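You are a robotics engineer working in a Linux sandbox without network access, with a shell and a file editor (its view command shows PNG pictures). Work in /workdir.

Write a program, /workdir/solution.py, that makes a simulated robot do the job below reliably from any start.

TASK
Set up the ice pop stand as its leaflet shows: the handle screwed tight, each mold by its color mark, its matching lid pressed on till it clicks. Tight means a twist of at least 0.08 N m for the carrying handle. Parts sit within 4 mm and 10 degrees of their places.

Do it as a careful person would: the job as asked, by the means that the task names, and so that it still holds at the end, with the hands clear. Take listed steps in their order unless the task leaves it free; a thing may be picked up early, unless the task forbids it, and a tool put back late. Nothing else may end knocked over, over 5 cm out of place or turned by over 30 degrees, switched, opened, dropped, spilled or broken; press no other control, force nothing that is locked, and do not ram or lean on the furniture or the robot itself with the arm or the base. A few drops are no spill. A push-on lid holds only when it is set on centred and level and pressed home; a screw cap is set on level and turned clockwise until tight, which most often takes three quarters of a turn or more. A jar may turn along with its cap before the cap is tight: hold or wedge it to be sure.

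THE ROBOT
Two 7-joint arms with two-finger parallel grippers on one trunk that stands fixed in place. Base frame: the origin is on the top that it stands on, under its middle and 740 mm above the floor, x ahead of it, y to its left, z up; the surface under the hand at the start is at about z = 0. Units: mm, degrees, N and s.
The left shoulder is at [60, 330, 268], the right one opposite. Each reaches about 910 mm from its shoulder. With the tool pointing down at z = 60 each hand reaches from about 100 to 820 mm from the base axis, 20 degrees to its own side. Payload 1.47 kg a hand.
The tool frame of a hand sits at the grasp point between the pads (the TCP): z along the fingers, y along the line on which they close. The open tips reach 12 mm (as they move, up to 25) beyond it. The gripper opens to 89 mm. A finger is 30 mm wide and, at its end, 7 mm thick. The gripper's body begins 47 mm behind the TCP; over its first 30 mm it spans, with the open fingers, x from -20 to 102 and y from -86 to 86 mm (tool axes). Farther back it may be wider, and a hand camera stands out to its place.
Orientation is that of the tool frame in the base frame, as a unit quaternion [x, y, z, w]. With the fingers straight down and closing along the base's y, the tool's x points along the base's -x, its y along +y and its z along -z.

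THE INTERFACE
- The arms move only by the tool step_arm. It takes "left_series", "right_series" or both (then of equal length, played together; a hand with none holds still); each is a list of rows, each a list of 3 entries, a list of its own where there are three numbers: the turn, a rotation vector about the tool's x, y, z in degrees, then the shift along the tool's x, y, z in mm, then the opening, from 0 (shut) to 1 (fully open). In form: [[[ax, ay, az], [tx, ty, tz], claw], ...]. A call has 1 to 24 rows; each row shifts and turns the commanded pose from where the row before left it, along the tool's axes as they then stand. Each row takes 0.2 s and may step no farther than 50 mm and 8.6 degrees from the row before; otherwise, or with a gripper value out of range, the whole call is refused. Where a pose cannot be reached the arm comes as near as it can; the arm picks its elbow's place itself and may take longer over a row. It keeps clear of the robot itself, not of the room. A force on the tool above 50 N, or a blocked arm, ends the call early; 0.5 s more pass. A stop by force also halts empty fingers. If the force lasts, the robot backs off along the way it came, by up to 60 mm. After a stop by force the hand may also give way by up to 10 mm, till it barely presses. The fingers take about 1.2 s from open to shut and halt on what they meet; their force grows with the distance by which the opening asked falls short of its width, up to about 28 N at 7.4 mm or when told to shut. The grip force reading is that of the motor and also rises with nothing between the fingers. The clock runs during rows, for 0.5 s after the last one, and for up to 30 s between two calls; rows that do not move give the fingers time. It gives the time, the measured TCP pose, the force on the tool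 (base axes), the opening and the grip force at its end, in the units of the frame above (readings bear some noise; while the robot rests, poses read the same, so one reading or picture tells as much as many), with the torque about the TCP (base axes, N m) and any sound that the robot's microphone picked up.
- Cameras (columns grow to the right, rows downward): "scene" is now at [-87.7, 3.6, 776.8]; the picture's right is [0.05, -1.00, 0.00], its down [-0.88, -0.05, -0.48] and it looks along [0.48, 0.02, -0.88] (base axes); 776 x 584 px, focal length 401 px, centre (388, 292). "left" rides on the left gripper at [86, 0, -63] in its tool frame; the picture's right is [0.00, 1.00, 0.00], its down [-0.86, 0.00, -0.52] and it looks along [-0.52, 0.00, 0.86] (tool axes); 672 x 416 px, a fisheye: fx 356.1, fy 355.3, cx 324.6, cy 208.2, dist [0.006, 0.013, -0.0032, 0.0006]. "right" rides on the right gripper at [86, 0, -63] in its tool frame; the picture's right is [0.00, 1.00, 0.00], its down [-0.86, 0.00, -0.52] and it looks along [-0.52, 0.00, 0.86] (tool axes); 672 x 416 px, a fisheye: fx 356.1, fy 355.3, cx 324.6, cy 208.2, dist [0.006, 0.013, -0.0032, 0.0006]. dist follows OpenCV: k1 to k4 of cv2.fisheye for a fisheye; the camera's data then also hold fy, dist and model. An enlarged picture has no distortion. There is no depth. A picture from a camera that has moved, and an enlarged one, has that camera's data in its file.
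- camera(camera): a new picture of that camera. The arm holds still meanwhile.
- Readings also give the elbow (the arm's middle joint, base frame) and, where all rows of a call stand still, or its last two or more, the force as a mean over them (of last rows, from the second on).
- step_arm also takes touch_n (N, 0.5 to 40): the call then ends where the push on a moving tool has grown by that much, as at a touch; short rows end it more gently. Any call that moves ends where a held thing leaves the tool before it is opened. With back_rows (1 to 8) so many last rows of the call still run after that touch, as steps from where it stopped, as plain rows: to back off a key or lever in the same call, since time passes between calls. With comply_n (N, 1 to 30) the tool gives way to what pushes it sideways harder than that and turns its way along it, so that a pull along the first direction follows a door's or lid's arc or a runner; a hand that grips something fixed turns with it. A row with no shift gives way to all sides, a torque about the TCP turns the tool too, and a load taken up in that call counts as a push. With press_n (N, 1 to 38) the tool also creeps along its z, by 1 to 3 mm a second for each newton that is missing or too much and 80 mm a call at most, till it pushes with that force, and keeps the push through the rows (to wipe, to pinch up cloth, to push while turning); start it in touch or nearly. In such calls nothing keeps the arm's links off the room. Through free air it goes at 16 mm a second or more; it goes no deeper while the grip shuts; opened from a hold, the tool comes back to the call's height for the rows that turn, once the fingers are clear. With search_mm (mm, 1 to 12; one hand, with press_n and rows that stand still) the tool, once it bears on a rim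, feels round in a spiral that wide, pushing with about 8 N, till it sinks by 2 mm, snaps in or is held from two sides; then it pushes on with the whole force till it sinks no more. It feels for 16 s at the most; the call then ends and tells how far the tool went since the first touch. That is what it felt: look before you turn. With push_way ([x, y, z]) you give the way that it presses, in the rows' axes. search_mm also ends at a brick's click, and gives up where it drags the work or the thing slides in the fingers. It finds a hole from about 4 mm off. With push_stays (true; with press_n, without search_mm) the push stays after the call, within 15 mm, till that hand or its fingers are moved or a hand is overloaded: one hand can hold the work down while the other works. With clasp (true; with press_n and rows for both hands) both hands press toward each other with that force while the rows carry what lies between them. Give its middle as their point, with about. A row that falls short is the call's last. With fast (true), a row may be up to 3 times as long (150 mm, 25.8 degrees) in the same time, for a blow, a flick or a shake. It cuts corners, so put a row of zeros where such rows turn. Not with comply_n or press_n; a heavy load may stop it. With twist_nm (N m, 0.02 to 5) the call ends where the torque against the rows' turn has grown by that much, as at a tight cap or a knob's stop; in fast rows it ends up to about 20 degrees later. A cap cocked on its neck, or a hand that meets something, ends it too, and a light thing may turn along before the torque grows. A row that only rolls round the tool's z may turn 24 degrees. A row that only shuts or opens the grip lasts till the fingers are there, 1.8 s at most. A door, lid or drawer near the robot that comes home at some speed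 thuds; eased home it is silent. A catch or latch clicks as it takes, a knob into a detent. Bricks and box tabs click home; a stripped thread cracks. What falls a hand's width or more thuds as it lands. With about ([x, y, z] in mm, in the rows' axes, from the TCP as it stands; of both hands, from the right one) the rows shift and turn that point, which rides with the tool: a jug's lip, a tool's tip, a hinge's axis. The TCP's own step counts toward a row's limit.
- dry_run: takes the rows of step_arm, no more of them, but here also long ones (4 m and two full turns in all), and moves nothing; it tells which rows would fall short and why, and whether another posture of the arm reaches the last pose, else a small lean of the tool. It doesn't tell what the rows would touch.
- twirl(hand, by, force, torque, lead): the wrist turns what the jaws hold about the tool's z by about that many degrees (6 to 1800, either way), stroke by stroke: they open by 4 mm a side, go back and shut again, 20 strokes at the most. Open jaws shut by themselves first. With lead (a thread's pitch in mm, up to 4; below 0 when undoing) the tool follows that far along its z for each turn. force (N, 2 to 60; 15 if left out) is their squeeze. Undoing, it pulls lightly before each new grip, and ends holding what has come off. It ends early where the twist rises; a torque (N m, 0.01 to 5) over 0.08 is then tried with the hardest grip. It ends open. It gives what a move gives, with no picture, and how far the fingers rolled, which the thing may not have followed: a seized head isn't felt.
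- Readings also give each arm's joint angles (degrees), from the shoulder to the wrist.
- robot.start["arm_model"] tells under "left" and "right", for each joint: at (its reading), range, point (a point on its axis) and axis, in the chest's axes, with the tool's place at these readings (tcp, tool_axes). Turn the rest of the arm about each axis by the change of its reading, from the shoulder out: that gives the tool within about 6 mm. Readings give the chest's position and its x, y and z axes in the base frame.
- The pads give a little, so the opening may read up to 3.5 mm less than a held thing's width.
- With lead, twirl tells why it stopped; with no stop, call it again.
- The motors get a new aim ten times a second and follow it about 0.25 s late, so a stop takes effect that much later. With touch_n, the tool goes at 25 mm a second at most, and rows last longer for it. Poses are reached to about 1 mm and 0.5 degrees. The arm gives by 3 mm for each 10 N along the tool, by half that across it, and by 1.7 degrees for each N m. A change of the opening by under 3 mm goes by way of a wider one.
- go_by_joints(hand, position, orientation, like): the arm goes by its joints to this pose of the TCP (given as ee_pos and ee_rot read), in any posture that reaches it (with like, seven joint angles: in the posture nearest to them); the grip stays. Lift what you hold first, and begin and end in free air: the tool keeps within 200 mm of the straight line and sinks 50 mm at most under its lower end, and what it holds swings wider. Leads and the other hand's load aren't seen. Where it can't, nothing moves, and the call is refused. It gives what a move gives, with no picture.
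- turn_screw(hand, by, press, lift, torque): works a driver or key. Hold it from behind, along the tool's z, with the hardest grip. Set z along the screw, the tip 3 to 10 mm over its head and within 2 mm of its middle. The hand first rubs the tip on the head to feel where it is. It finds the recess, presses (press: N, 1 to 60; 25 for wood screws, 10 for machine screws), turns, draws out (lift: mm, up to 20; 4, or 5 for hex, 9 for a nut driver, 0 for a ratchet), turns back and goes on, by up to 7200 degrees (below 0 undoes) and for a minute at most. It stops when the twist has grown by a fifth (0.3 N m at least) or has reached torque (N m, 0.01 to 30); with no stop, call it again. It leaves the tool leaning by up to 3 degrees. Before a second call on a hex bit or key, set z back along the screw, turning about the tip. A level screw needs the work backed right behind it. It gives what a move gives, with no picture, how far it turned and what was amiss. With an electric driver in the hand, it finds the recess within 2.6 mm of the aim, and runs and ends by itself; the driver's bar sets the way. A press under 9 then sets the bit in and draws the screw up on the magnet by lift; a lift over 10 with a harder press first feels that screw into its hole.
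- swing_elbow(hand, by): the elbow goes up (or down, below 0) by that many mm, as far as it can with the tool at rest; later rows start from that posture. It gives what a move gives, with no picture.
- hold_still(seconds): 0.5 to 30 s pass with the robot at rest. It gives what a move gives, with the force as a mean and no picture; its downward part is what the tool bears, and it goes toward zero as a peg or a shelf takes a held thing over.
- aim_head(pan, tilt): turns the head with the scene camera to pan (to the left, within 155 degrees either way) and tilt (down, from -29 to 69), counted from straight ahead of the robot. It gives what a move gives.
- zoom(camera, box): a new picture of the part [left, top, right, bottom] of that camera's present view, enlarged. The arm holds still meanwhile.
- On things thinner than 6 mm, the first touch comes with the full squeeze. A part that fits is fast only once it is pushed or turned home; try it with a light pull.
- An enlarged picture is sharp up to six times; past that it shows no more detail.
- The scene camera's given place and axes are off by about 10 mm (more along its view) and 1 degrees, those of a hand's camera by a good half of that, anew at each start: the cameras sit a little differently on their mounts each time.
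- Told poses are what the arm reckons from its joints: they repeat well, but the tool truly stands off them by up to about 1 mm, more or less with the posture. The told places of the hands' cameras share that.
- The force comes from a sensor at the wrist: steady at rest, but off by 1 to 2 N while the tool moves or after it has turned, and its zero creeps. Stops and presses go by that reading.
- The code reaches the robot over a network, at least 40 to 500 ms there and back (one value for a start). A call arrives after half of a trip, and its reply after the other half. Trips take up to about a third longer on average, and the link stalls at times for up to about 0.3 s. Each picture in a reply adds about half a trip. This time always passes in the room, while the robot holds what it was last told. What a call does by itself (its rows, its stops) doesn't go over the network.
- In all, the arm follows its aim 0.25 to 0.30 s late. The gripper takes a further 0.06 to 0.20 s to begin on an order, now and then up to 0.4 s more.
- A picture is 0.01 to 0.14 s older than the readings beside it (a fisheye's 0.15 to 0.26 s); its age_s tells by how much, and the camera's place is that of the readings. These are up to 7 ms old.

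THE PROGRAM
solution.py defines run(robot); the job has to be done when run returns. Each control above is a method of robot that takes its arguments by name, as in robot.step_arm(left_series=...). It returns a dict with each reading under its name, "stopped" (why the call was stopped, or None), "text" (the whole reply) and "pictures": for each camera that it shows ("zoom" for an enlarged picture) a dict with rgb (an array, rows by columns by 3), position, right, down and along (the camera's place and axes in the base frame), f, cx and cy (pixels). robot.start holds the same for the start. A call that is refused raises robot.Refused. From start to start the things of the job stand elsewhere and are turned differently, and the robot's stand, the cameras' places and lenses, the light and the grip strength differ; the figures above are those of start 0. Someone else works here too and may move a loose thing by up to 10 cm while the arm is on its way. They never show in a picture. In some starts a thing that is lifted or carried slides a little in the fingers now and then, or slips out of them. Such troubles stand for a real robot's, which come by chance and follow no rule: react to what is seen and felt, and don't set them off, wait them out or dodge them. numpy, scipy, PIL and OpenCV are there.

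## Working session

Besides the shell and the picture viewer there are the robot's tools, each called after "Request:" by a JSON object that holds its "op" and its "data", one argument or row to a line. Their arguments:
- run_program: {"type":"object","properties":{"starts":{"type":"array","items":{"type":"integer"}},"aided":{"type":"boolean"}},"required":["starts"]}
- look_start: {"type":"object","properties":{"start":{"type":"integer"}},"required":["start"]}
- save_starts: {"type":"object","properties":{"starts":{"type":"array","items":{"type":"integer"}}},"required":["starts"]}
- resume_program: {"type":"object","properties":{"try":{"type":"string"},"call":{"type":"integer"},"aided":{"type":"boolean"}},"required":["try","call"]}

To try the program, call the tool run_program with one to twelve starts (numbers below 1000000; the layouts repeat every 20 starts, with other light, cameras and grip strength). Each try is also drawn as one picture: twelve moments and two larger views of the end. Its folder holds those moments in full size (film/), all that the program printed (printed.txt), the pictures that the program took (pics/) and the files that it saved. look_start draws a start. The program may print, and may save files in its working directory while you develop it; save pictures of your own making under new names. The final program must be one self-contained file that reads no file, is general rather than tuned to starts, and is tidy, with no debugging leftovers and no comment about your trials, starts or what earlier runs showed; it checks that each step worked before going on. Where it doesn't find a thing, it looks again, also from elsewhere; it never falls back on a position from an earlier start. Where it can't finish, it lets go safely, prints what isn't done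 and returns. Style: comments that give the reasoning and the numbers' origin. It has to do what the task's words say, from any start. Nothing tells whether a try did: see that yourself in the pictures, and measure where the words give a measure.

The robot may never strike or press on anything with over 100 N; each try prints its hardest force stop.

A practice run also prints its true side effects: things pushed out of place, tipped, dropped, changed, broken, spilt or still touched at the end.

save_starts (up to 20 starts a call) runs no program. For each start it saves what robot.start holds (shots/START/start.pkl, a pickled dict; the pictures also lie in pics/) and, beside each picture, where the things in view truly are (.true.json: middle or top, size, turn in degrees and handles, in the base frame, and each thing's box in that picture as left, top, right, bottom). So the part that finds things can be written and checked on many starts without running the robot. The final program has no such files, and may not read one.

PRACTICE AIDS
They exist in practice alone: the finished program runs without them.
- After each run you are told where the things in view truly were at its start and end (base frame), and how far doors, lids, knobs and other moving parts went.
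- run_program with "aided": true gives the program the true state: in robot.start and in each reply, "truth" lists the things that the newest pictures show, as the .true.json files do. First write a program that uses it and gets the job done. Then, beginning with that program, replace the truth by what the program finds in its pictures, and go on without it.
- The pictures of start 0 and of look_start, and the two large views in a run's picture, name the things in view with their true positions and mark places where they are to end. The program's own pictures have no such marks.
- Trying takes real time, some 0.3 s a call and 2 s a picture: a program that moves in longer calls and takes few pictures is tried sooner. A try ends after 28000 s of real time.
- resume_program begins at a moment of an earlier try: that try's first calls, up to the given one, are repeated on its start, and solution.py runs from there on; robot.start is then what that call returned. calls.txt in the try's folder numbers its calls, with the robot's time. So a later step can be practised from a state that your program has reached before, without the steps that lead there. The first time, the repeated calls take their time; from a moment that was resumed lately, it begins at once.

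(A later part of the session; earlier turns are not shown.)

Request:
{"op": "run_program", "data": {
  "starts": [101,102,103,104,105,107,108,109],
  "aided": true
}}

```text
start 101: the program ran to its end; ended at 831 s after 340 calls; force stops 0; side effects: none; picture: runs/017_start101/film.png
truly, at the start (base frame, mm): pop stand middle [200.0, 13.0, 25.0], turned 87.0 degrees; pop mold middle [223.0, 192.0, 21.0], turned -91.0 degrees; pop mold middle [348.0, 189.0, 21.0], turned -91.0 degrees; pop mold middle [285.0, 277.0, 21.0], turned -91.0 degrees; pop mold middle [400.0, 274.0, 21.0], turned -91.0 degrees; pop mold middle [236.0, -170.0, 21.0], turned -90.0 degrees; pop mold middle [321.0, -256.0, 21.0], turned -90.0 degrees; stick lid middle [360.0, 83.0, 71.0], turned -90.0 degrees; stick lid middle [360.0, 7.0, 71.0], turned -90.0 degrees; stick lid middle [360.0, -69.0, 71.0], turned -90.0 degrees; stick lid middle [428.0, 83.0, 71.0], turned -90.0 degrees; stick lid middle [428.0, 7.0, 71.0], turned -90.0 degrees; stick lid middle [428.0, -69.0, 71.0], turned -90.0 degrees; carrying handle middle [393.0, -188.0, 82.0], turned -26.0 degrees; handle board middle [324.0, -213.0, 16.0], turned -90.0 degrees; lid rack middle [399.0, 7.0, 40.0], turned -90.0 degrees
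truly, at the end (base frame, mm): pop stand middle [200.0, 13.0, 25.0], turned 87.0 degrees; pop mold middle [237.0, 76.0, 50.0], turned 87.0 degrees; pop mold middle [170.0, 79.0, 50.0], turned -92.0 degrees; pop mold middle [229.0, -55.0, 50.0], turned 87.0 degrees; pop mold middle [167.0, 14.0, 50.0], turned -91.0 degrees; pop mold middle [233.0, 11.0, 50.0], turned 87.0 degrees; pop mold middle [163.0, -52.0, 50.0], turned -92.0 degrees; stick lid middle [229.0, -55.0, 83.0], turned -92.0 degrees; stick lid middle [163.0, -52.0, 83.0], turned 87.0 degrees; stick lid middle [233.0, 11.0, 83.0], turned -94.0 degrees; stick lid middle [170.0, 79.0, 83.0], turned -94.0 degrees; stick lid middle [237.0, 76.0, 83.0], turned 87.0 degrees; stick lid middle [167.0, 15.0, 83.0], turned -91.0 degrees; carrying handle middle [200.0, 13.0, 109.0], turned -28.0 degrees; mold board middle [311.0, 233.0, 16.0], turned -91.0 degrees; handle board middle [324.0, -213.0, 16.0], turned -90.0 degrees
ht 
   fit151 stand any v87(r1) s0.65 [198.7  14.   37. ] h-3 err[-1.3  1.  -0.5] tilt 0/0 0.1s
   fit152 stand any v87(r1) s0.65 [198.7  14.   37. ] h-3 err[-1.3  1.  -0.5] tilt 0/0 0.1s
   fit153 lid black v87(r1) s0.62 [235.3  11.8 209.5] h-3 err[-1.8  0.9 -0.5] tilt 1/0 0.1s
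   fit154 lid black v87(r1) s0.59 [235.2  11.6 213. ] h-2 err[-4.2  0.6  3.3] tilt 16/0 0.2s
   fit155 mold black v87(r1) s0.86 [231.8  12.1  92.5] h-4 err[-0.2  1.1  0. ] tilt 0/0 0.0s
   [316 t785] step_arm right [233.5  12.4 129.1] F[-0.9  0.   1.3] w22.0 stopped in row 22 (right hand): TOUCH heard: snap
   fit156 lid black v88(r1) s0.66 [232.3  11.7  92.4] h-4 err[-1.   0.8  0.4] tilt 2/0 0.1s
   fit157 lid black v88(r1) s0.64 [232.8  11.7  92.9] h-5 err[-0.5  0.8  0.9] tilt 2/0 0.1s
[319 t788] pick green lid
   fit158 lid green v89(l1) s0.93 [359.4  83.3  79.5] h3 err[-0.5  0.3 -0.5] tilt 1/0 0.2s
   fit159 lid green v90(l1) s0.94 [359.1  82.6  79.4] h3 err[-0.8 -0.4 -0.6] tilt 1/0 0.2s
[330 t810] press_lid left 
   fit160 stand any v91(l1) s0.81 [197.9  13.2  37.1] h-3 err[-2.1  0.2 -0.4] tilt 0/0 0.2s
   fit161 lid green v91(l1) s0.88 [233.  -54.2 209.4] h-5 err[-2.1 -0.2 -0.6] tilt 1/1 0.1s
   fit162 mold green v91(l1) s0.73 [227.1 -54.   92.5] h-3 err[-0.9  0.   0. ] tilt 0/0 0.0s
   fit163 mold green v91(l1) s0.75 [227.  -54.5  92.5] h-1 err[-1.  -0.5  0. ] tilt 0/0 0.1s
   [333 t821] step_arm left [229.6 -54.9 128.5] F[-0.8  0.1  1. ] w22.4 stopped in row 22 (left hand): TOUCH heard: snap
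   fit164 lid green v92(l1) s0.85 [227.6 -54.6  91.9] h-2 err[-1.8  0.4 -0.1] tilt 3/0 0.1s
[336 t824] inspect
[336 t824] look_round
   fit165 rack any v93(s1) s0.84 [199.   13.   37.1] h-3  0.5s
   fit166 handle None v94(s1) s0.95 [199.   13.4  37.1] h-3 err[-1.   0.2 -0.4] tilt 0/0 0.0s
   fit167 lid yellow v94(s1) s0.85 [169.5  79.8  92.1] h-4 err[-0.4  0.8  0.1] tilt 1/0 0.2s
   fit168 lid blue v94(s1) s0.78 [166.7  14.7  92.4] h-1 err[-0.1 -0.3  0.4] tilt 1/0 0.1s
   fit169 lid pink v94(s1) s0.68 [163.2 -52.2  92.4] h-2 err[ 0.4 -0.3  0.4] tilt 1/0 0.0s
   fit170 lid pink v94(s1) s0.72 [163.2 -52.3  92.4] h-2 err[ 0.4 -0.3  0.4] tilt 1/0 0.1s
   fit171 lid purple v94(s1) s0.82 [235.   76.6  92.9] h-3 err[-1.9  0.6  0.9] tilt 0/0 0.0s
   fit172 lid black v94(s1) s0.88 [232.   11.6  92.5] h-3 err[-1.   0.6  0.5] tilt 0/0 0.1s
   fit173 lid green v94(s1) s0.82 [228.9 -54.   92.7] h-2 err[-0.   1.   0.7] tilt 0/0 0.0s
All parts are fitted.
END calls 340 views 95 t 830 cpu 68 real 1335

start 102: the program ran to its end; ended at 828 s after 336 calls; force stops 0; side effects: none; picture: runs/017_start102/film.png
truly, at the start (base frame, mm): pop stand middle [303.0, 43.0, 25.0], turned -90.0 degrees; pop mold middle [286.0, 234.0, 21.0], turned -90.0 degrees; pop mold middle [411.0, 234.0, 21.0], turned -90.0 degrees; pop mold middle [346.0, 320.0, 21.0], turned -90.0 degrees; pop mold middle [461.0, 320.0, 21.0], turned -90.0 degrees; pop mold middle [286.0, -120.0, 21.0], turned -90.0 degrees; pop mold middle [371.0, -206.0, 21.0], turned -90.0 degrees; stick lid middle [410.0, 133.0, 71.0], turned -90.0 degrees; stick lid middle [410.0, 57.0, 71.0], turned -90.0 degrees; stick lid middle [410.0, -19.0, 71.0], turned -90.0 degrees; stick lid middle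 [478.0, 133.0, 71.0], turned -90.0 degrees; stick lid middle [478.0, 57.0, 71.0], turned -90.0 degrees; stick lid middle [478.0, -19.0, 71.0], turned -90.0 degrees; carrying handle middle [474.0, -166.0, 82.0], turned 36.0 degrees; mold board middle [374.0, 277.0, 16.0], turned -90.0 degrees; lid rack middle [449.0, 57.0, 40.0], turned -90.0 degrees
truly, at the end (base frame, mm): pop stand middle [302.0, 43.0, 25.0], turned -91.0 degrees; pop mold middle [268.0, -24.0, 50.0], turned -91.0 degrees; pop mold middle [334.0, -23.0, 50.0], turned 91.0 degrees; pop mold middle [272.0, 109.0, 50.0], turned -90.0 degrees; pop mold middle [335.0, 43.0, 50.0], turned 90.0 degrees; pop mold middle [269.0, 45.0, 50.0], turned -91.0 degrees; pop mold middle [336.0, 108.0, 50.0], turned 90.0 degrees; stick lid middle [272.0, 109.0, 83.0], turned 90.0 degrees; stick lid middle [336.0, 108.0, 83.0], turned -90.0 degrees; stick lid middle [269.0, 45.0, 83.0], turned 89.0 degrees; stick lid middle [334.0, -23.0, 83.0], turned 90.0 degrees; stick lid middle [268.0, -24.0, 83.0], turned -90.0 degrees; stick lid middle [335.0, 43.0, 83.0], turned 90.0 degrees; carrying handle middle [302.0, 43.0, 109.0], turned 174.0 degrees; mold board middle [374.0, 277.0, 16.0], turned -90.0 degrees; handle board middle [374.0, -163.0, 16.0], turned -90.0 degrees
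in row 22 (left hand): TOUCH heard: snap
   fit118 lid purple v77(l1) s0.84 [268.9 -23.9  91.6] h-1 err[ 1.1  0.1 -0.4] tilt 2/0 0.1s
[299 t742] pick black lid
   fit119 lid black v78(r1) s0.84 [409.6 -20.   79.6] h-0 err[-0.4 -1.  -0.4] tilt 0/0 0.3s
   fit120 lid black v79(r1) s0.83 [409.9 -19.7  79.3] h-0 err[-0.  -0.7 -0.7] tilt 0/0 0.3s
[310 t770] press_lid right 
   fit121 stand any v80(r1) s0.89 [303.2  42.5  37.1] h-1 err[ 1.1 -0.5 -0.4] tilt 0/0 0.1s
   fit122 lid black v80(r1) s0.75 [264.5  42.4 210.4] h179 err[ 1.6 -0.6 -0.6] tilt 1/0 0.1s
   fit123 mold black v80(r1) s0.91 [271.   43.4  92.7] h-2 err[ 0.9 -0.6  0.2] tilt 0/0 0.0s
   [313 t780] step_arm right [270.7  44.4 128.8] F[ 0.1 -0.3  0.7] w21.9 stopped in row 22 (right hand): TOUCH heard: snap
   fit124 lid black v81(r1) s0.83 [270.6  44.2  91.8] h-1 err[ 1.8 -0.8 -0.2] tilt 2/0 0.1s
[316 t783] pick green lid
   fit125 lid green v82(l1) s0.98 [409.3 132.4  79.6] h0 err[-0.6 -0.6 -0.4] tilt 0/0 0.2s
   fit126 lid green v83(l1) s1.00 [409.1 131.8  79.1] h-0 err[-0.9 -1.2 -0.9] tilt 0/0 0.2s
[327 t809] press_lid left 
   fit127 stand any v84(l1) s1.00 [302.4  42.5  37.1] h-1 err[ 0.4 -0.5 -0.4] tilt 0/0 0.1s
   fit128 lid green v84(l1) s0.87 [267.4 109.  210.8] h179 err[ 0.4 -0.1 -0.2] tilt 1/1 0.1s
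   fit129 mold green v84(l1) s0.95 [271.5 108.8  92.7] h-1 err[-0.6 -0.2  0.2] tilt 0/0 0.0s
   [330 t819] step_arm left [270.6 108.7 129.2] F[-0.1  0.4  0.9] w21.9 stopped in row 22 (left hand): TOUCH heard: snap
   fit130 lid green v85(l1) s0.85 [272.2 108.5  91.9] h-0 err[ 0.4 -0.5 -0.1] tilt 2/0 0.1s
[333 t822] inspect
[333 t822] look_round
   fit131 rack any v86(s1) s0.85 [303.1  41.4  37.2] h-1  0.4s
   fit132 handle None v87(s1) s1.00 [303.   42.   37.2] h-1 err[ 1.  -1.6 -0.3] tilt 1/0 0.0s
   fit133 lid yellow v87(s1) s0.75 [334.9 -24.4  92.7] h0 err[ 1.1 -1.3  0.7] tilt 1/0 0.1s
   fit134 lid blue v87(s1) s0.73 [336.1  41.2  93. ] h-1 err[ 1.  -1.8  1. ] tilt 0/0 0.0s
   fit135 lid blue v87(s1) s0.88 [337.1  41.3  92.4] h-1 err[ 2.  -1.7  0.4] tilt 0/0 0.1s
   fit136 lid pink v87(s1) s0.77 [337.  107.5  92.7] h-1 err[ 1.2 -0.5  0.7] tilt 1/0 0.0s
   fit137 lid purple v87(s1) s0.82 [268.2 -25.3  92.6] h-1 err[ 0.5 -1.3  0.6] tilt 2/0 0.1s
   fit138 lid black v87(s1) s0.82 [270.   43.3  92.2] h-1 err[ 1.1 -1.7  0.2] tilt 1/0 0.1s
   fit139 lid green v87(s1) s0.86 [272.5 108.1  92.8] h-0 err[ 0.7 -0.8  0.8] tilt 1/0 0.1s
All parts are fitted.
END calls 336 views 88 t 827 cpu 65 real 1282

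start 103: the program ran to its end; ended at 879 s after 374 calls; force stops 0; side effects: none; picture: runs/017_start103/film.png
truly, at the start (base frame, mm): pop stand middle [253.0, 43.0, 25.0], turned -90.0 degrees; pop mold middle [232.0, 250.0, 21.0], turned -92.0 degrees; pop mold middle [357.0, 246.0, 21.0], turned -92.0 degrees; pop mold middle [294.0, 334.0, 21.0], turned -92.0 degrees; pop mold middle [409.0, 331.0, 21.0], turned -92.0 degrees; pop mold middle [225.0, -127.0, 21.0], turned -92.0 degrees; pop mold middle [307.0, -215.0, 21.0], turned -92.0 degrees; stick lid middle [360.0, 133.0, 71.0], turned -90.0 degrees; stick lid middle [360.0, 57.0, 71.0], turned -90.0 degrees; stick lid middle [360.0, -19.0, 71.0], turned -90.0 degrees; stick lid middle [428.0, 133.0, 71.0], turned -90.0 degrees; stick lid middle [428.0, 57.0, 71.0], turned -90.0 degrees; stick lid middle [428.0, -19.0, 71.0], turned -90.0 degrees; carrying handle middle [397.0, -130.0, 82.0], turned -92.0 degrees; ice pop leaflet middle [579.0, 49.0, 133.0], turned -92.0 degrees; handle board middle [311.0, -172.0, 16.0], turned -92.0 degrees
truly, at the end (base frame, mm): pop stand middle [253.0, 42.0, 25.0], turned -90.0 degrees; pop mold middle [220.0, -24.0, 50.0], turned -90.0 degrees; pop mold middle [286.0, -24.0, 50.0], turned 90.0 degrees; pop mold middle [221.0, 107.0, 50.0], turned -91.0 degrees; pop mold middle [286.0, 42.0, 50.0], turned 90.0 degrees; pop mold middle [220.0, 43.0, 50.0], turned -90.0 degrees; pop mold middle [286.0, 108.0, 50.0], turned 90.0 degrees; stick lid middle [221.0, 107.0, 83.0], turned 89.0 degrees; stick lid middle [286.0, 108.0, 83.0], turned -91.0 degrees; stick lid middle [220.0, 43.0, 83.0], turned 90.0 degrees; stick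 lid middle [286.0, -24.0, 83.0], turned 90.0 degrees; stick lid middle [220.0, -24.0, 83.0], turned -90.0 degrees; stick lid middle [286.0, 42.0, 83.0], turned 90.0 degrees; carrying handle middle [253.0, 42.0, 109.0], turned 89.0 degrees; mold board middle [320.0, 290.0, 16.0], turned -92.0 degrees; handle board middle [311.0, -172.0, 16.0], turned -92.0 degrees
n row 22 (left hand): TOUCH heard: snap
   fit186 lid purple v94(l1) s0.85 [221. -24.  91.] h0 err[ 1.3 -0.1 -1. ] tilt 2/0 0.1s
[337 t796] pick black lid
   fit187 lid black v95(r1) s0.87 [359.6 -19.5  79.8] h0 err[-0.3 -0.5 -0.2] tilt 1/0 0.2s
   fit188 lid black v96(r1) s0.89 [359.5 -18.8  79.5] h0 err[-0.4  0.2 -0.5] tilt 1/0 0.3s
[348 t822] press_lid right 
   fit189 stand any v97(r1) s0.96 [253.8  42.   37.2] h-0 err[ 0.8 -0.1 -0.3] tilt 0/0 0.2s
   fit190 lid black v97(r1) s0.72 [217.9  42.  208.5] h180 err[ 1.1 -0.  -0.5] tilt 1/1 0.1s
   fit191 lid black v97(r1) s0.73 [218.5  42.1 207.9] h179 err[ 1.6 -0.  -1.1] tilt 1/1 0.4s
   fit192 mold black v97(r1) s0.86 [220.7  41.8  92.7] h-0 err[ 0.7 -0.2  0.2] tilt 0/0 0.0s
   [351 t833] step_arm right [219.3  41.8 128.5] F[0.6 0.1 0.8] w22.0 stopped in row 22 (right hand): TOUCH heard: snap
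   fit193 lid black v98(r1) s0.78 [221.   42.4  91.7] h0 err[ 1.3 -0.4 -0.3] tilt 2/0 0.1s
[354 t836] pick green lid
   fit194 lid green v99(l1) s0.92 [360.3 133.4  79.4] h0 err[ 0.4  0.3 -0.6] tilt 1/0 0.2s
   fit195 lid green v100(l1) s0.87 [360.8 132.5  79. ] h0 err[ 0.9 -0.6 -1. ] tilt 1/0 0.2s
[365 t860] press_lid left 
   fit196 stand any v101(l1) s0.99 [253.9  42.2  37.1] h-0 err[ 0.8  0.2 -0.4] tilt 0/0 0.1s
   fit197 lid green v101(l1) s0.94 [218.2 108.3 209.6] h-180 err[ 1.3  0.2 -0.4] tilt 1/1 0.1s
   fit198 mold green v101(l1) s0.91 [222.8 108.4  92.6] h-0 err[ 0.8 -0.7  0.1] tilt 0/0 0.0s
   [368 t870] step_arm left [220.4 106.8 128.4] F[0.3 0.1 0.8] w22.0 stopped in row 22 (left hand): TOUCH heard: snap
   fit199 lid green v102(l1) s0.86 [222.4 107.1  91.5] h-1 err[ 1.6  0.1 -0.5] tilt 2/0 0.1s
[371 t873] inspect
[371 t873] look_round
   fit200 rack any v103(s1) s0.78 [253.   41.3  37.1] h-0  0.5s
   fit201 handle None v104(s1) s0.99 [252.4  41.4  37.4] h-0 err[ 0.2 -0.3 -0.1] tilt 1/0 0.0s
   fit202 lid yellow v104(s1) s0.76 [286.1 -25.4  93.1] h-0 err[ 0.2 -1.4  1.1] tilt 0/0 0.1s
   fit203 lid blue v104(s1) s0.77 [286.   41.1  93.1] h-0 err[-0.  -0.9  1.1] tilt 0/0 0.1s
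   fit204 lid pink v104(s1) s0.80 [286.1 107.3  92.3] h-1 err[ 0.2 -0.7  0.3] tilt 1/0 0.1s
   fit205 lid purple v104(s1) s0.85 [220.5 -24.8  92.6] h-0 err[ 0.3 -0.9  0.6] tilt 1/0 0.1s
   fit206 lid black v104(s1) s0.84 [220.1  42.   92.7] h-0 err[ 0.2 -1.   0.7] tilt 0/0 0.1s
   fit207 lid green v104(s1) s0.88 [221.6 107.3  92.4] h-1 err[0.6 0.4 0.4] tilt 0/0 0.1s
All parts are fitted.
END calls 374 views 105 t 878 cpu 79 real 1368

start 104: the program did not end by itself; ended at 62 s after 29 calls; force stops 0; side effects: none; picture: runs/017_start104/film.png
truly, at the start (base frame, mm): pop stand middle [294.0, 1.0, 25.0], turned 92.0 degrees; pop mold middle [286.0, 184.0, 21.0], turned -90.0 degrees; pop mold middle [411.0, 184.0, 21.0], turned -90.0 degrees; pop mold middle [346.0, 270.0, 21.0], turned -90.0 degrees; pop mold middle [461.0, 270.0, 21.0], turned -90.0 degrees; pop mold middle [271.0, -191.0, 21.0], turned -87.0 degrees; pop mold middle [361.0, -272.0, 21.0], turned -87.0 degrees; stick lid middle [410.0, 83.0, 71.0], turned -90.0 degrees; stick lid middle [410.0, 7.0, 71.0], turned -90.0 degrees; stick lid middle [410.0, -69.0, 71.0], turned -90.0 degrees; stick lid middle [478.0, 83.0, 71.0], turned -90.0 degrees; stick lid middle [478.0, 7.0, 71.0], turned -90.0 degrees; stick lid middle [478.0, -69.0, 71.0], turned -90.0 degrees; carrying handle middle [444.0, -217.0, 82.0], turned 72.0 degrees; lid rack middle [449.0, 7.0, 40.0], turned -90.0 degrees; ice pop leaflet middle [621.0, -2.0, 133.0], turned -90.0 degrees
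truly, at the end (base frame, mm): pop stand middle [294.0, 1.0, 25.0], turned 92.0 degrees; pop mold middle [286.0, 184.0, 21.0], turned -90.0 degrees; pop mold middle [411.0, 184.0, 21.0], turned -90.0 degrees; pop mold middle [346.0, 270.0, 21.0], turned -90.0 degrees; pop mold middle [461.0, 270.0, 21.0], turned -90.0 degrees; pop mold middle [271.0, -191.0, 21.0], turned -87.0 degrees; pop mold middle [361.0, -272.0, 21.0], turned -87.0 degrees; stick lid middle [410.0, 83.0, 71.0], turned -90.0 degrees; stick lid middle [410.0, 7.0, 71.0], turned -90.0 degrees; stick lid middle [410.0, -69.0, 71.0], turned -90.0 degrees; stick lid middle [478.0, 83.0, 71.0], turned -90.0 degrees; stick lid middle [478.0, 7.0, 71.0], turned -90.0 degrees; stick lid middle [478.0, -69.0, 71.0], turned -90.0 degrees; carrying handle middle [444.0, -217.0, 82.0], turned 72.0 degrees; mold board middle [374.0, 227.0, 16.0], turned -90.0 degrees; handle board middle [361.0, -229.0, 16.0], turned -87.0 degrees
2 -0. ] tilt 0/0 0.0s
   fit4 lid pink v0(s1) s0.68 [403.   8.  80.] h-0 err[-6.9  1.  -0. ] tilt 0/0 0.0s
   fit5 lid purple v0(s1) s0.72 [471.6   7.8  80. ] h-0 err[-6.4  0.8  0. ] tilt 0/0 0.0s
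   fit6 lid black v0(s1) s0.72 [401.5 -68.2  80. ] h-1 err[-8.5  0.8 -0. ] tilt 0/0 0.0s
   fit7 lid green v0(s1) s0.78 [404.2  85.1  80. ] h-0 err[-5.8  2.1  0. ] tilt 0/0 0.0s
   fit8 handle None v0(s1) s0.96 [ 434.8 -217.7   10. ] h0 err[-9.2 -0.8 -0.5] tilt 0/0 0.1s
   fit9 stand any v1(l1) s0.93 [299.5  -3.5  35.5] h1 err[ 5.5 -4.4 -2. ] tilt 0/0 0.4s
   fit10 stand any v2(l1) s0.98 [290.   -3.6  35.1] h1 err[-4.  -4.6 -2.4] tilt 0/0 0.3s
   fit11 stand any v3(l1) s0.98 [288.3   5.7  37.7] h1 err[-5.6  4.6  0.2] tilt 0/0 0.5s
   fit12 stand any v4(l1) s0.97 [289.6   6.2  35. ] h1 err[-4.4  5.1 -2.5] tilt 0/0 0.5s
   calibrate [-5.  -5.5 -1.9] [-0.23, -0.01, -0.04] [294.3   1.2  37.1] h1.4 slack 0.5
   fit13 stand any v5(r1) s0.95 [290.6   4.5  37.4] h2 err[-3.4  3.5 -0.1] tilt 0/0 0.5s
   fit14 stand any v6(r1) s1.00 [290.9  -2.   38.2] h1 err[-3.1 -3.   0.7] tilt 0/0 0.4s
   fit15 stand any v7(r1) s1.00 [296.7  -2.2  36.3] h2 err[ 2.6 -3.2 -1.2] tilt 0/0 0.4s
   fit16 stand any v8(r1) s1.00 [297.9  -1.6  38. ] h2 err[ 3.8 -2.6  0.5] tilt 0/0 0.5s
   calibrate [4.1 2.4 1.1] [-0.27, -0.21, 0.13] [294.    1.2  37.2] h1.5 slack 0.5
   fit17 stand any v9(s1) s0.99 [283.    3.6  43.8] h1 err[-11.1   2.7   6.3] tilt 0/0 0.4s
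   calibrate [ 7.1 -0.9 -4.6] [-0.27, -0.18, 0.29] [294.    1.2  37.2] h1.4 slack 0.0
   fit18 rack any v9(s1) s0.87 [444.6   6.6  80. ] h-0  0.6s
   fit19 lid yellow v9(s9) s0.90 [477.6  82.6  80.1] h-0 err[-0.3 -0.4  0.1] tilt 0/0 0.4s
   fit20 lid blue v9(s9) s0.87 [477.4 -69.   80.1] h1 err[-0.6  0.   0.1] tilt 0/0 0.4s
   fit21 lid pink v9(s9) s0.78 [409.8   6.9  79.9] h0 err[-0.1 -0.1 -0.1] tilt 0/0 0.4s
   fit22 lid purple v9(s9) s0.96 [477.6   6.9  80. ] h-0 err[-0.4 -0.1  0. ] tilt 0/0 0.3s
   fit23 lid black v9(s9) s0.96 [409.2 -68.9  80. ] h-0 err[-0.6  0.1 -0. ] tilt 1/0 0.4s
   fit24 lid green v9(s9) s0.94 [409.6  82.9  80.1] h-1 err[-0.2 -0.2  0.1] tilt 1/0 0.5s
   fit25 mold yellow v9(s9) s0.85 [368.9 183.5  22.9] h-1 err[ 0.4 -1.1  0.9] tilt 89/89 0.8s
   fit26 mold blue v9(s9) s0.69 [419.1 270.5  22.6] h-1 err[ 0.6 -0.2  0.5] tilt 89/89 0.8s
   fit27 mold pink v9(s9) s0.81 [ 317.3 -274.2   22. ] h3 err[-1.3  0.3 -0. ] tilt 89/89 0.9s
   fit28 mold purple v9(s9) s0.92 [244.2 184.   22.5] h-0 err[ 0.7 -0.3  0.5] tilt 89/89 0.9s

start 105: the program ran to its end; ended at 913 s after 377 calls; force stops 0; side effects: none; picture: runs/017_start105/film.png
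truly, at the start (base frame, mm): pop stand middle [203.0, -7.0, 25.0], turned -90.0 degrees; pop mold middle [186.0, 184.0, 21.0], turned -90.0 degrees; pop mold middle [311.0, 184.0, 21.0], turned -90.0 degrees; pop mold middle [246.0, 270.0, 21.0], turned -90.0 degrees; pop mold middle [361.0, 270.0, 21.0], turned -90.0 degrees; pop mold middle [181.0, -177.0, 21.0], turned -89.0 degrees; pop mold middle [267.0, -262.0, 21.0], turned -89.0 degrees; stick lid middle [310.0, 83.0, 71.0], turned -90.0 degrees; stick lid middle [310.0, 7.0, 71.0], turned -90.0 degrees; stick lid middle [310.0, -69.0, 71.0], turned -90.0 degrees; stick lid middle [378.0, 83.0, 71.0], turned -90.0 degrees; stick lid middle [378.0, 7.0, 71.0], turned -90.0 degrees; stick lid middle [378.0, -69.0, 71.0], turned -90.0 degrees; carrying handle middle [373.0, -150.0, 82.0], turned -87.0 degrees; ice pop leaflet middle [520.0, -7.0, 133.0], turned -90.0 degrees; lid rack middle [349.0, 7.0, 40.0], turned -90.0 degrees
truly, at the end (base frame, mm): pop stand middle [203.0, -7.0, 25.0], turned -90.0 degrees; pop mold middle [170.0, -72.0, 50.0], turned -90.0 degrees; pop mold middle [235.0, -73.0, 50.0], turned 91.0 degrees; pop mold middle [171.0, 58.0, 50.0], turned -90.0 degrees; pop mold middle [236.0, -7.0, 50.0], turned 90.0 degrees; pop mold middle [172.0, -8.0, 50.0], turned -90.0 degrees; pop mold middle [236.0, 59.0, 50.0], turned 90.0 degrees; stick lid middle [171.0, 58.0, 83.0], turned 90.0 degrees; stick lid middle [236.0, 59.0, 83.0], turned -89.0 degrees; stick lid middle [172.0, -8.0, 83.0], turned 90.0 degrees; stick lid middle [235.0, -73.0, 83.0], turned 91.0 degrees; stick lid middle [170.0, -72.0, 83.0], turned -90.0 degrees; stick lid middle [236.0, -7.0, 83.0], turned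 91.0 degrees; carrying handle middle [203.0, -7.0, 109.0], turned -82.0 degrees; mold board middle [274.0, 227.0, 16.0], turned -90.0 degrees; handle board middle [269.0, -219.0, 16.0], turned -89.0 degrees
] tilt 0/0 0.0s
   [336 t820] step_arm left [168.2 -73.8 128.1] F[0.  0.1 0.9] w22.0 stopped in row 22 (left hand): TOUCH heard: snap
   fit172 lid purple v90(l1) s0.82 [169.7 -72.1  91.7] h0 err[-0.2 -0.1 -0.3] tilt 1/0 0.1s
[339 t823] pick black lid
   fit173 lid black v91(r1) s0.84 [308.8 -69.3  79.8] h0 err[-1.2 -0.3 -0.2] tilt 0/0 0.3s
   fit174 lid black v92(r1) s0.99 [308.8 -69.2  79.5] h0 err[-1.2 -0.2 -0.5] tilt 0/0 0.2s
[350 t851] press_lid right 
   fit175 stand any v93(r1) s1.00 [202.4  -7.2  37.1] h-0 err[-0.6 -0.2 -0.4] tilt 0/0 0.1s
   fit176 lid black v93(r1) s0.79 [162.8  -6.7 209.5] h180 err[ 0.8 -0.7 -1.5] tilt 0/0 0.1s
   fit177 mold black v93(r1) s0.89 [171.5  -8.2  92.7] h-0 err[-0.6 -0.2  0.2] tilt 0/0 0.0s
   [353 t861] step_arm right [171.7  -7.9 132.3] F[-0.2 -0.2  1.1] w22.0 stopped in row 21 (right hand): TOUCH heard: snap
   fit178 lid black v94(r1) s0.82 [172.2  -8.9  91.8] h-0 err[ 0.5 -1.  -0.2] tilt 2/0 0.1s
[356 t864] pick green lid
   fit179 lid green v95(l1) s0.92 [309.3  83.2  79.5] h2 err[-0.7  0.2 -0.5] tilt 0/0 0.2s
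   fit180 lid green v96(l1) s0.88 [309.9  83.1  79.5] h1 err[ 0.   0.1 -0.5] tilt 0/0 0.2s
[368 t894] press_lid left 
   fit181 stand any v97(l1) s1.00 [202.1  -6.6  37.1] h0 err[-1.   0.4 -0.4] tilt 0/0 0.2s
   fit182 lid green v97(l1) s0.99 [166.6  57.7 203.6] h-180 err[-0.1  0.6 -0.4] tilt 2/2 0.1s
   fit183 mold green v97(l1) s0.92 [170.4  59.2  92.6] h0 err[-1.6  0.2  0.1] tilt 0/0 0.0s
   [371 t904] step_arm left [169.7  59.2 135.4] F[-0.1  0.1  0.9] w22.0 stopped in row 22 (left hand): TOUCH heard: snap
   fit184 lid green v98(l1) s0.86 [170.2  58.4  91.5] h0 err[-0.6  0.4 -0.5] tilt 2/0 0.1s
[374 t907] inspect
[374 t907] look_round
   fit185 rack any v99(s1) s0.84 [202.1  -7.9  37. ] h-0  0.5s
   fit186 handle None v100(s1) s1.00 [201.8  -7.6  37.1] h-0 err[-0.9 -0.6 -0.4] tilt 0/0 0.0s
   fit187 lid yellow v100(s1) s0.84 [234.6 -73.7  92.4] h1 err[-0.3 -0.7  0.4] tilt 1/0 0.1s
   fit188 lid blue v100(s1) s0.81 [235.2  -7.6  92.5] h1 err[-0.8 -0.6  0.5] tilt 0/0 0.0s
   fit189 lid pink v100(s1) s0.75 [235.   58.3  92.4] h1 err[-0.9 -0.7  0.4] tilt 1/0 0.0s
   fit190 lid purple v100(s1) s0.88 [169.5 -73.1  92.4] h0 err[-0.4 -1.1  0.4] tilt 1/0 0.0s
   fit191 lid black v100(s1) s0.87 [171.3  -8.9  92.5] h-0 err[-0.7 -0.9  0.5] tilt 0/0 0.1s
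   fit192 lid green v100(s1) s0.85 [170.   57.8  92.2] h0 err[-0.9 -0.2  0.2] tilt 1/0 0.0s
All parts are fitted.
END calls 377 views 101 t 912 cpu 72 real 1451

start 107: the program ran to its end; ended at 963 s after 385 calls; force stops 0; side effects: none; picture: runs/017_start107/film.png
truly, at the start (base frame, mm): pop stand middle [200.0, 103.0, 25.0], turned -99.0 degrees; pop mold middle [218.0, 302.0, 21.0], turned -89.0 degrees; pop mold middle [343.0, 305.0, 21.0], turned -89.0 degrees; pop mold middle [276.0, 389.0, 21.0], turned -89.0 degrees; pop mold middle [391.0, 392.0, 21.0], turned -89.0 degrees; pop mold middle [236.0, -70.0, 21.0], turned -90.0 degrees; pop mold middle [321.0, -156.0, 21.0], turned -90.0 degrees; stick lid middle [360.0, 183.0, 71.0], turned -90.0 degrees; stick lid middle [360.0, 107.0, 71.0], turned -90.0 degrees; stick lid middle [360.0, 31.0, 71.0], turned -90.0 degrees; stick lid middle [428.0, 183.0, 71.0], turned -90.0 degrees; stick lid middle [428.0, 107.0, 71.0], turned -90.0 degrees; stick lid middle [428.0, 31.0, 71.0], turned -90.0 degrees; carrying handle middle [380.0, -125.0, 82.0], turned -94.0 degrees; ice pop leaflet middle [574.0, 98.0, 133.0], turned -91.0 degrees; lid rack middle [399.0, 107.0, 40.0], turned -90.0 degrees
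truly, at the end (base frame, mm): pop stand middle [200.0, 103.0, 25.0], turned -99.0 degrees; pop mold middle [157.0, 43.0, 50.0], turned -99.0 degrees; pop mold middle [222.0, 33.0, 50.0], turned 81.0 degrees; pop mold middle [278.0, 392.0, 53.0], turned -45.0 degrees; pop mold middle [233.0, 98.0, 50.0], turned 81.0 degrees; pop mold middle [168.0, 108.0, 50.0], turned -99.0 degrees; pop mold middle [242.0, 163.0, 50.0], turned 80.0 degrees; stick lid middle [360.0, 183.0, 71.0], turned -90.0 degrees; stick lid middle [242.0, 163.0, 83.0], turned -99.0 degrees; stick lid middle [168.0, 108.0, 83.0], turned 81.0 degrees; stick lid middle [222.0, 33.0, 83.0], turned 81.0 degrees; stick lid middle [157.0, 43.0, 83.0], turned -99.0 degrees; stick lid middle [233.0, 98.0, 83.0], turned 83.0 degrees; carrying handle middle [200.0, 103.0, 109.0], turned -100.0 degrees; mold board middle [305.0, 347.0, 16.0], turned -89.0 degrees; purple t-shirt middle [267.0, -645.0, 29.0], its own corners (two of the hem, then the upper outer ends) [[288.0, -596.0, 2.0], [282.0, -662.0, 1.0], [286.0, -728.0, 1.0], [230.0, -579.0, 1.0]], the middle of its top edge [256.0, -697.0, 24.0], 20% lying open
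ple v87(l1) s1.00 [429.2 106.8  79.2] h-0 err[ 1.2 -0.3 -0.8] tilt 0/0 0.2s
   fit218 lid purple v88(l1) s0.99 [429.3 106.8  78.9] h-0 err[ 1.4 -0.2 -1.1] tilt 0/0 0.2s
[358 t903] press_lid left 
   fit219 stand any v89(l1) s1.00 [201.  102.3  36.7] h-9 err[ 1.  -0.7 -0.8] tilt 0/0 0.1s
   fit220 lid purple v89(l1) s0.96 [153.5  43.  208.5] h-9 err[ 1.5 -1.  -1.5] tilt 0/0 0.1s
   fit221 mold purple v89(l1) s0.91 [158.6  42.1  92.3] h-9 err[ 0.6 -0.9 -0.2] tilt 0/0 0.0s
   [361 t913] step_arm left [157.5  42.4 128.6] F[ 1.9 -0.6  0.9] w22.0 stopped in row 22 (left hand): TOUCH heard: snap
   fit222 lid purple v90(l1) s0.85 [158.2  42.7  91.2] h-9 err[ 1.4 -0.3 -0.8] tilt 2/0 0.2s
[364 t916] pick black lid
   fit223 lid black v91(r1) s0.99 [359.   30.9  79.4] h-0 err[-1.  -0.1 -0.6] tilt 0/0 0.2s
   fit224 lid black v92(r1) s0.92 [358.7  31.   79.2] h-0 err[-1.2  0.  -0.8] tilt 0/0 0.2s
[376 t944] press_lid right 
   fit225 stand any v93(r1) s1.00 [200.1 102.9  36.8] h-9 err[ 0.1 -0.1 -0.7] tilt 0/0 0.1s
   fit226 lid black v93(r1) s0.74 [163.8 108.4 209.1] h171 err[ 1.  -0.6 -0.9] tilt 1/1 0.1s
   fit227 lid black v93(r1) s0.74 [164.1 108.3 208.8] h171 err[ 1.2 -0.6 -1.2] tilt 1/1 0.3s
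   fit228 mold black v93(r1) s0.88 [169.6 108.   92.3] h-9 err[ 0.6 -0.1 -0.2] tilt 0/0 0.0s
   [379 t955] step_arm right [168.5 108.4 128.5] F[-0.1 -0.5  1. ] w22.0 stopped in row 22 (right hand): TOUCH heard: snap
   fit229 lid black v94(r1) s0.88 [168.2 108.1  91.1] h-9 err[ 0.5  0.  -0.9] tilt 2/0 0.1s
[382 t958] inspect
[382 t958] look_round
   fit230 rack any v95(s1) s0.75 [199.3 102.9  36.7] h-9  0.4s
   fit231 rack green v95(s1) s0.80 [393.1 106.9  79.5] h0  0.0s
   fit232 mold green v95(s1) s1.00 [276.9 389.6  96.4] h45 err[-0.9 -2.1  0.9] tilt 1/0 0.0s
   fit233 lid green v95(s1) s0.85 [359.6 182.6  79. ] h0 err[-0.3 -0.4 -1. ] tilt 1/0 0.0s
   fit234 handle None v96(s1) s0.86 [199.1 103.   36.8] h-9 err[-0.6  0.2 -0.7] tilt 0/0 0.0s
   fit235 lid yellow v96(s1) s0.99 [222.3  33.5  91.9] h-10 err[ 0.4  0.5 -0.1] tilt 1/0 0.1s
   fit236 lid blue v96(s1) s0.82 [231.7  98.7  92.7] h-8 err[-1.3  0.6  0.7] tilt 0/0 0.0s
   fit237 lid pink v96(s1) s0.76 [241.9 162.8  92.1] h-10 err[ 0.  -0.3  0.1] tilt 1/0 0.0s
   fit238 lid purple v96(s1) s0.86 [156.9  43.5  92.2] h-9 err[-0.1  0.5  0.2] tilt 0/0 0.0s
   fit239 lid black v96(s1) s0.97 [167.9 108.4  91.8] h-10 err[ 0.   0.4 -0.2] tilt 1/0 0.1s
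Not done: green mold, green lid
END calls 385 views 97 t 962 cpu 82 real 1485

start 108: the program ran to its end; ended at 1573 s after 559 calls; force stops 0; side effects: none; picture: runs/017_start108/film.png
truly, at the start (base frame, mm): pop stand middle [293.0, 6.0, 25.0], turned -89.0 degrees; pop mold middle [272.0, 187.0, 21.0], turned -88.0 degrees; pop mold middle [397.0, 192.0, 21.0], turned -88.0 degrees; pop mold middle [329.0, 276.0, 21.0], turned -88.0 degrees; pop mold middle [444.0, 280.0, 21.0], turned -88.0 degrees; pop mold middle [286.0, -170.0, 21.0], turned -90.0 degrees; pop mold middle [371.0, -256.0, 21.0], turned -90.0 degrees; stick lid middle [410.0, 83.0, 71.0], turned -90.0 degrees; stick lid middle [410.0, 7.0, 71.0], turned -90.0 degrees; stick lid middle [410.0, -69.0, 71.0], turned -90.0 degrees; stick lid middle [478.0, 83.0, 71.0], turned -90.0 degrees; stick lid middle [478.0, 7.0, 71.0], turned -90.0 degrees; stick lid middle [478.0, -69.0, 71.0], turned -90.0 degrees; carrying handle middle [459.0, -168.0, 82.0], turned -90.0 degrees; handle board middle [374.0, -213.0, 16.0], turned -90.0 degrees; lid rack middle [449.0, 7.0, 40.0], turned -90.0 degrees
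truly, at the end (base frame, mm): pop stand middle [293.0, 6.0, 25.0], turned -89.0 degrees; pop mold middle [262.0, -62.0, 50.0], turned -89.0 degrees; pop mold middle [328.0, -61.0, 50.0], turned 91.0 degrees; pop mold middle [260.0, 71.0, 50.0], turned -90.0 degrees; pop mold middle [327.0, 7.0, 50.0], turned 91.0 degrees; pop mold middle [291.0, -171.0, 53.0], turned -91.0 degrees; pop mold middle [325.0, 72.0, 50.0], turned 92.0 degrees; stick lid middle [260.0, 71.0, 83.0], turned 90.0 degrees; stick lid middle [325.0, 72.0, 83.0], turned -87.0 degrees; stick lid middle [410.0, -69.0, 71.0], turned -90.0 degrees; stick lid middle [328.0, -61.0, 83.0], turned 91.0 degrees; stick lid middle [262.0, -62.0, 83.0], turned -89.0 degrees; stick lid middle [327.0, 7.0, 83.0], turned 92.0 degrees; carrying handle middle [459.0, -168.0, 82.0], turned -90.0 degrees; mold board middle [358.0, 234.0, 16.0], turned -88.0 degrees; handle board middle [374.0, -213.0, 16.0], turned -90.0 degrees
478.4   7.   79.2] h0 err[ 0.4 -0.  -0.8] tilt 0/0 0.2s
   fit670 lid purple v191(l1) s0.99 [478.4   6.9  79.1] h1 err[ 0.5 -0.1 -0.9] tilt 0/0 0.2s
[534 t1514] press_lid left 
   fit671 stand any v192(l1) s0.99 [293.2   5.5  37.2] h1 err[ 0.2 -0.5 -0.3] tilt 0/0 0.1s
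   fit672 lid purple v192(l1) s0.92 [257.6 -62.5 209. ] h1 err[ 0.6 -0.5 -1. ] tilt 0/0 0.1s
   fit673 mold purple v192(l1) s0.97 [261.3 -62.2  92.8] h1 err[-0.7 -0.2  0.3] tilt 0/0 0.0s
   [537 t1524] step_arm left [259.4 -62.  134.9] F[ 1.5 -0.2  0.7] w22.0 stopped in row 20 (left hand): TOUCH heard: snap
   fit674 lid purple v193(l1) s0.82 [261.3 -62.3  92.2] h1 err[-0.8 -0.2  0.2] tilt 1/0 0.1s
[540 t1528] pick green lid
   fit675 lid green v194(l1) s0.92 [409.8  82.1  79.1] h2 err[-0.1 -0.8 -0.9] tilt 1/0 0.2s
   fit676 lid green v195(l1) s0.93 [410.7  82.3  79.1] h2 err[ 0.8 -0.6 -0.9] tilt 1/0 0.2s
[550 t1553] press_lid left 
   fit677 stand any v196(l1) s0.99 [293.4   5.5  37.2] h1 err[ 0.4 -0.5 -0.3] tilt 0/0 0.1s
   fit678 lid green v196(l1) s0.97 [255.8  70.4 201.7] h-178 err[-0.2 -0.6 -0.3] tilt 0/0 0.1s
   fit679 mold green v196(l1) s0.85 [260.2  70.6  92.6] h0 err[-0.8 -0.4  0.1] tilt 0/0 0.0s
   [553 t1563] step_arm left [258.1  70.5 136.5] F[ 0.1 -0.2  0.7] w22.0 stopped in row 22 (left hand): TOUCH heard: snap
   fit680 lid green v197(l1) s0.78 [260.   70.9  92.4] h0 err[-0.2 -0.   0.4] tilt 2/0 0.1s
[556 t1567] inspect
[556 t1567] look_round
   fit681 rack any v198(s1) s0.84 [292.7   5.1  37. ] h1  0.4s
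   fit682 rack black v198(s1) s0.73 [444.9   6.4  79.8] h-0  0.0s
   fit683 handle None v198(s1) s0.76 [488.3 312.1  37.1] h-82 err[ 40.8 410.2 -54.8] tilt 98/0 0.0s
   fit684 lid black v198(s1) s0.75 [409.9 -69.2  79. ] h-0 err[-0.  -0.2 -1. ] tilt 1/0 0.0s
   fit685 lid yellow v199(s1) s0.82 [327.4 -61.3  92.1] h1 err[-0.5 -0.3  0.1] tilt 1/0 0.1s
   fit686 lid blue v199(s1) s0.72 [326.1   6.4  92.3] h1 err[-0.8 -0.7  0.3] tilt 1/0 0.1s
   fit687 lid blue v199(s1) s0.73 [326.1   6.4  92.3] h1 err[-0.8 -0.7  0.3] tilt 1/0 0.1s
   fit688 lid pink v199(s1) s0.70 [324.2  71.2  92.4] h2 err[-0.6 -0.8  0.4] tilt 1/0 0.1s
   fit689 lid pink v199(s1) s0.70 [324.2  71.2  92.4] h2 err[-0.6 -0.8  0.4] tilt 1/0 0.1s
   fit690 lid purple v199(s1) s0.79 [260.6 -62.1  92.6] h0 err[-1.2 -0.1  0.6] tilt 1/0 0.1s
   fit691 lid green v199(s1) s0.84 [259.7  70.6  92.2] h0 err[-0.1 -0.4  0.2] tilt 1/0 0.1s
Not done: handle, black mold, black lid
END calls 559 views 200 t 1571 cpu 408 real 2283

start 109: the program ran to its end; ended at 1021 s after 431 calls; force stops 0; side effects: none; picture: runs/017_start109/film.png
truly, at the start (base frame, mm): pop stand middle [203.0, -7.0, 25.0], turned -90.0 degrees; pop mold middle [182.0, 203.0, 21.0], turned -90.0 degrees; pop mold middle [307.0, 204.0, 21.0], turned -90.0 degrees; pop mold middle [241.0, 289.0, 21.0], turned -90.0 degrees; pop mold middle [356.0, 290.0, 21.0], turned -90.0 degrees; pop mold middle [180.0, -182.0, 21.0], turned -87.0 degrees; pop mold middle [269.0, -264.0, 21.0], turned -87.0 degrees; stick lid middle [310.0, 83.0, 71.0], turned -90.0 degrees; stick lid middle [310.0, 7.0, 71.0], turned -90.0 degrees; stick lid middle [310.0, -69.0, 71.0], turned -90.0 degrees; stick lid middle [378.0, 83.0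, 71.0], turned -90.0 degrees; stick lid middle [378.0, 7.0, 71.0], turned -90.0 degrees; stick lid middle [378.0, -69.0, 71.0], turned -90.0 degrees; carrying handle middle [342.0, -213.0, 82.0], turned -140.0 degrees; ice pop leaflet middle [536.0, -11.0, 133.0], turned -90.0 degrees; lid rack middle [349.0, 7.0, 40.0], turned -90.0 degrees
truly, at the end (base frame, mm): pop stand middle [203.0, -7.0, 25.0], turned -90.0 degrees; pop mold middle [170.0, -74.0, 50.0], turned -89.0 degrees; pop mold middle [236.0, -74.0, 50.0], turned 90.0 degrees; pop mold middle [170.0, 60.0, 50.0], turned -90.0 degrees; pop mold middle [236.0, -7.0, 50.0], turned 92.0 degrees; pop mold middle [94.0, -5.0, 11.0], turned -94.0 degrees; pop mold middle [236.0, 59.0, 50.0], turned 89.0 degrees; stick lid middle [170.0, 60.0, 83.0], turned 90.0 degrees; stick lid middle [236.0, 59.0, 83.0], turned 90.0 degrees; stick lid middle [310.0, -69.0, 71.0], turned -90.0 degrees; stick lid middle [236.0, -74.0, 83.0], turned 90.0 degrees; stick lid middle [170.0, -74.0, 83.0], turned -89.0 degrees; stick lid middle [236.0, -7.0, 83.0], turned 92.0 degrees; carrying handle middle [366.0, -381.0, 13.0], turned -180.0 degrees; mold board middle [269.0, 246.0, 16.0], turned -90.0 degrees; handle board middle [269.0, -221.0, 16.0], turned -87.0 degrees
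l1) s1.00 [378.1   6.9  77.4] h0 err[ 0.1 -0.1 -2.6] tilt 0/0 0.3s
   fit342 lid purple v109(l1) s1.00 [378.    7.1  77.6] h-0 err[ 0.   0.1 -2.4] tilt 0/0 0.2s
[406 t959] press_lid left 
   fit343 stand any v110(l1) s0.99 [201.3  -7.4  36.7] h0 err[-1.7 -0.4 -0.8] tilt 0/0 0.1s
   fit344 lid purple v110(l1) s0.96 [164.5 -73.7 209.2] h-0 err[ 0.5  0.3 -1.8] tilt 0/1 0.1s
   fit345 mold purple v110(l1) s0.88 [169.3 -73.2  92.1] h1 err[-1.7 -0.2 -0.4] tilt 0/0 0.0s
   [409 t970] step_arm left [168.3 -73.3 127. ] F[0.2 0.1 0.4] w22.0 stopped in row 22 (left hand): TOUCH heard: snap
   fit346 lid purple v111(l1) s0.83 [169.7 -73.2  91. ] h2 err[-0.   0.7 -1. ] tilt 2/0 0.1s
[412 t973] pick green lid
   fit347 lid green v112(l1) s1.00 [308.   82.7  78.2] h-0 err[-2.1 -0.3 -1.8] tilt 0/0 0.2s
   fit348 lid green v113(l1) s0.90 [308.8  82.4  78.6] h2 err[-1.3 -0.6 -1.4] tilt 0/0 0.2s
[422 t1001] press_lid left 
   fit349 stand any v114(l1) s0.98 [201.5  -7.5  36.7] h0 err[-1.5 -0.5 -0.8] tilt 0/0 0.1s
   fit350 lid green v114(l1) s0.97 [162.5  57.9 204.5] h-180 err[-1.4 -0.2 -0.5] tilt 0/0 0.1s
   fit351 mold green v114(l1) s0.91 [168.5  58.8  92.2] h1 err[-1.5 -1.2 -0.3] tilt 0/0 0.0s
   [425 t1012] step_arm left [168.8  58.6 133.9] F[ 0.4 -0.3  0.6] w22.0 stopped in row 22 (left hand): TOUCH heard: snap
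   fit352 lid green v115(l1) s0.85 [168.7  59.   91.4] h1 err[-1.  -1.  -0.6] tilt 2/0 0.1s
[428 t1015] inspect
[428 t1015] look_round
   fit353 rack any v116(s1) s0.83 [202.6  -7.7  36.5] h-0  0.4s
   fit354 rack black v116(s1) s0.78 [342.8   7.4  78.2] h0  0.0s
   fit355 lid black v116(s1) s0.90 [309.6 -68.6  77.8] h0 err[-0.3  0.4 -2.2] tilt 0/0 0.0s
   fit356 lid yellow v117(s1) s0.73 [236.3 -74.5  91.4] h0 err[ 0.4 -0.5 -0.6] tilt 0/0 0.1s
   fit357 lid yellow v117(s1) s0.78 [235.9 -74.5  92.2] h3 err[-0.  -0.5  0.2] tilt 1/0 0.1s
   fit358 lid blue v117(s1) s0.75 [234.8  -7.4  91.9] h2 err[-1.1 -0.4 -0.1] tilt 1/0 0.0s
   fit359 lid blue v117(s1) s0.76 [234.8  -7.4  91.9] h2 err[-1.1 -0.4 -0.1] tilt 1/0 0.1s
   fit360 lid pink v117(s1) s0.70 [235.2  58.2  91.6] h-0 err[-0.7 -0.7 -0.4] tilt 1/0 0.0s
   fit361 lid pink v117(s1) s0.74 [235.   58.3  91.6] h2 err[-0.9 -0.6 -0.4] tilt 1/0 0.1s
   fit362 lid purple v117(s1) s0.81 [170.5 -73.5  92. ] h1 err[ 0.5  0.5 -0. ] tilt 0/0 0.1s
   fit363 lid green v117(s1) s0.84 [169.8  59.   91.9] h0 err[-0.2 -1.  -0.1] tilt 0/0 0.1s
Not done: handle, black mold, black lid
END calls 431 views 118 t 1020 cpu 88 real 1590
```

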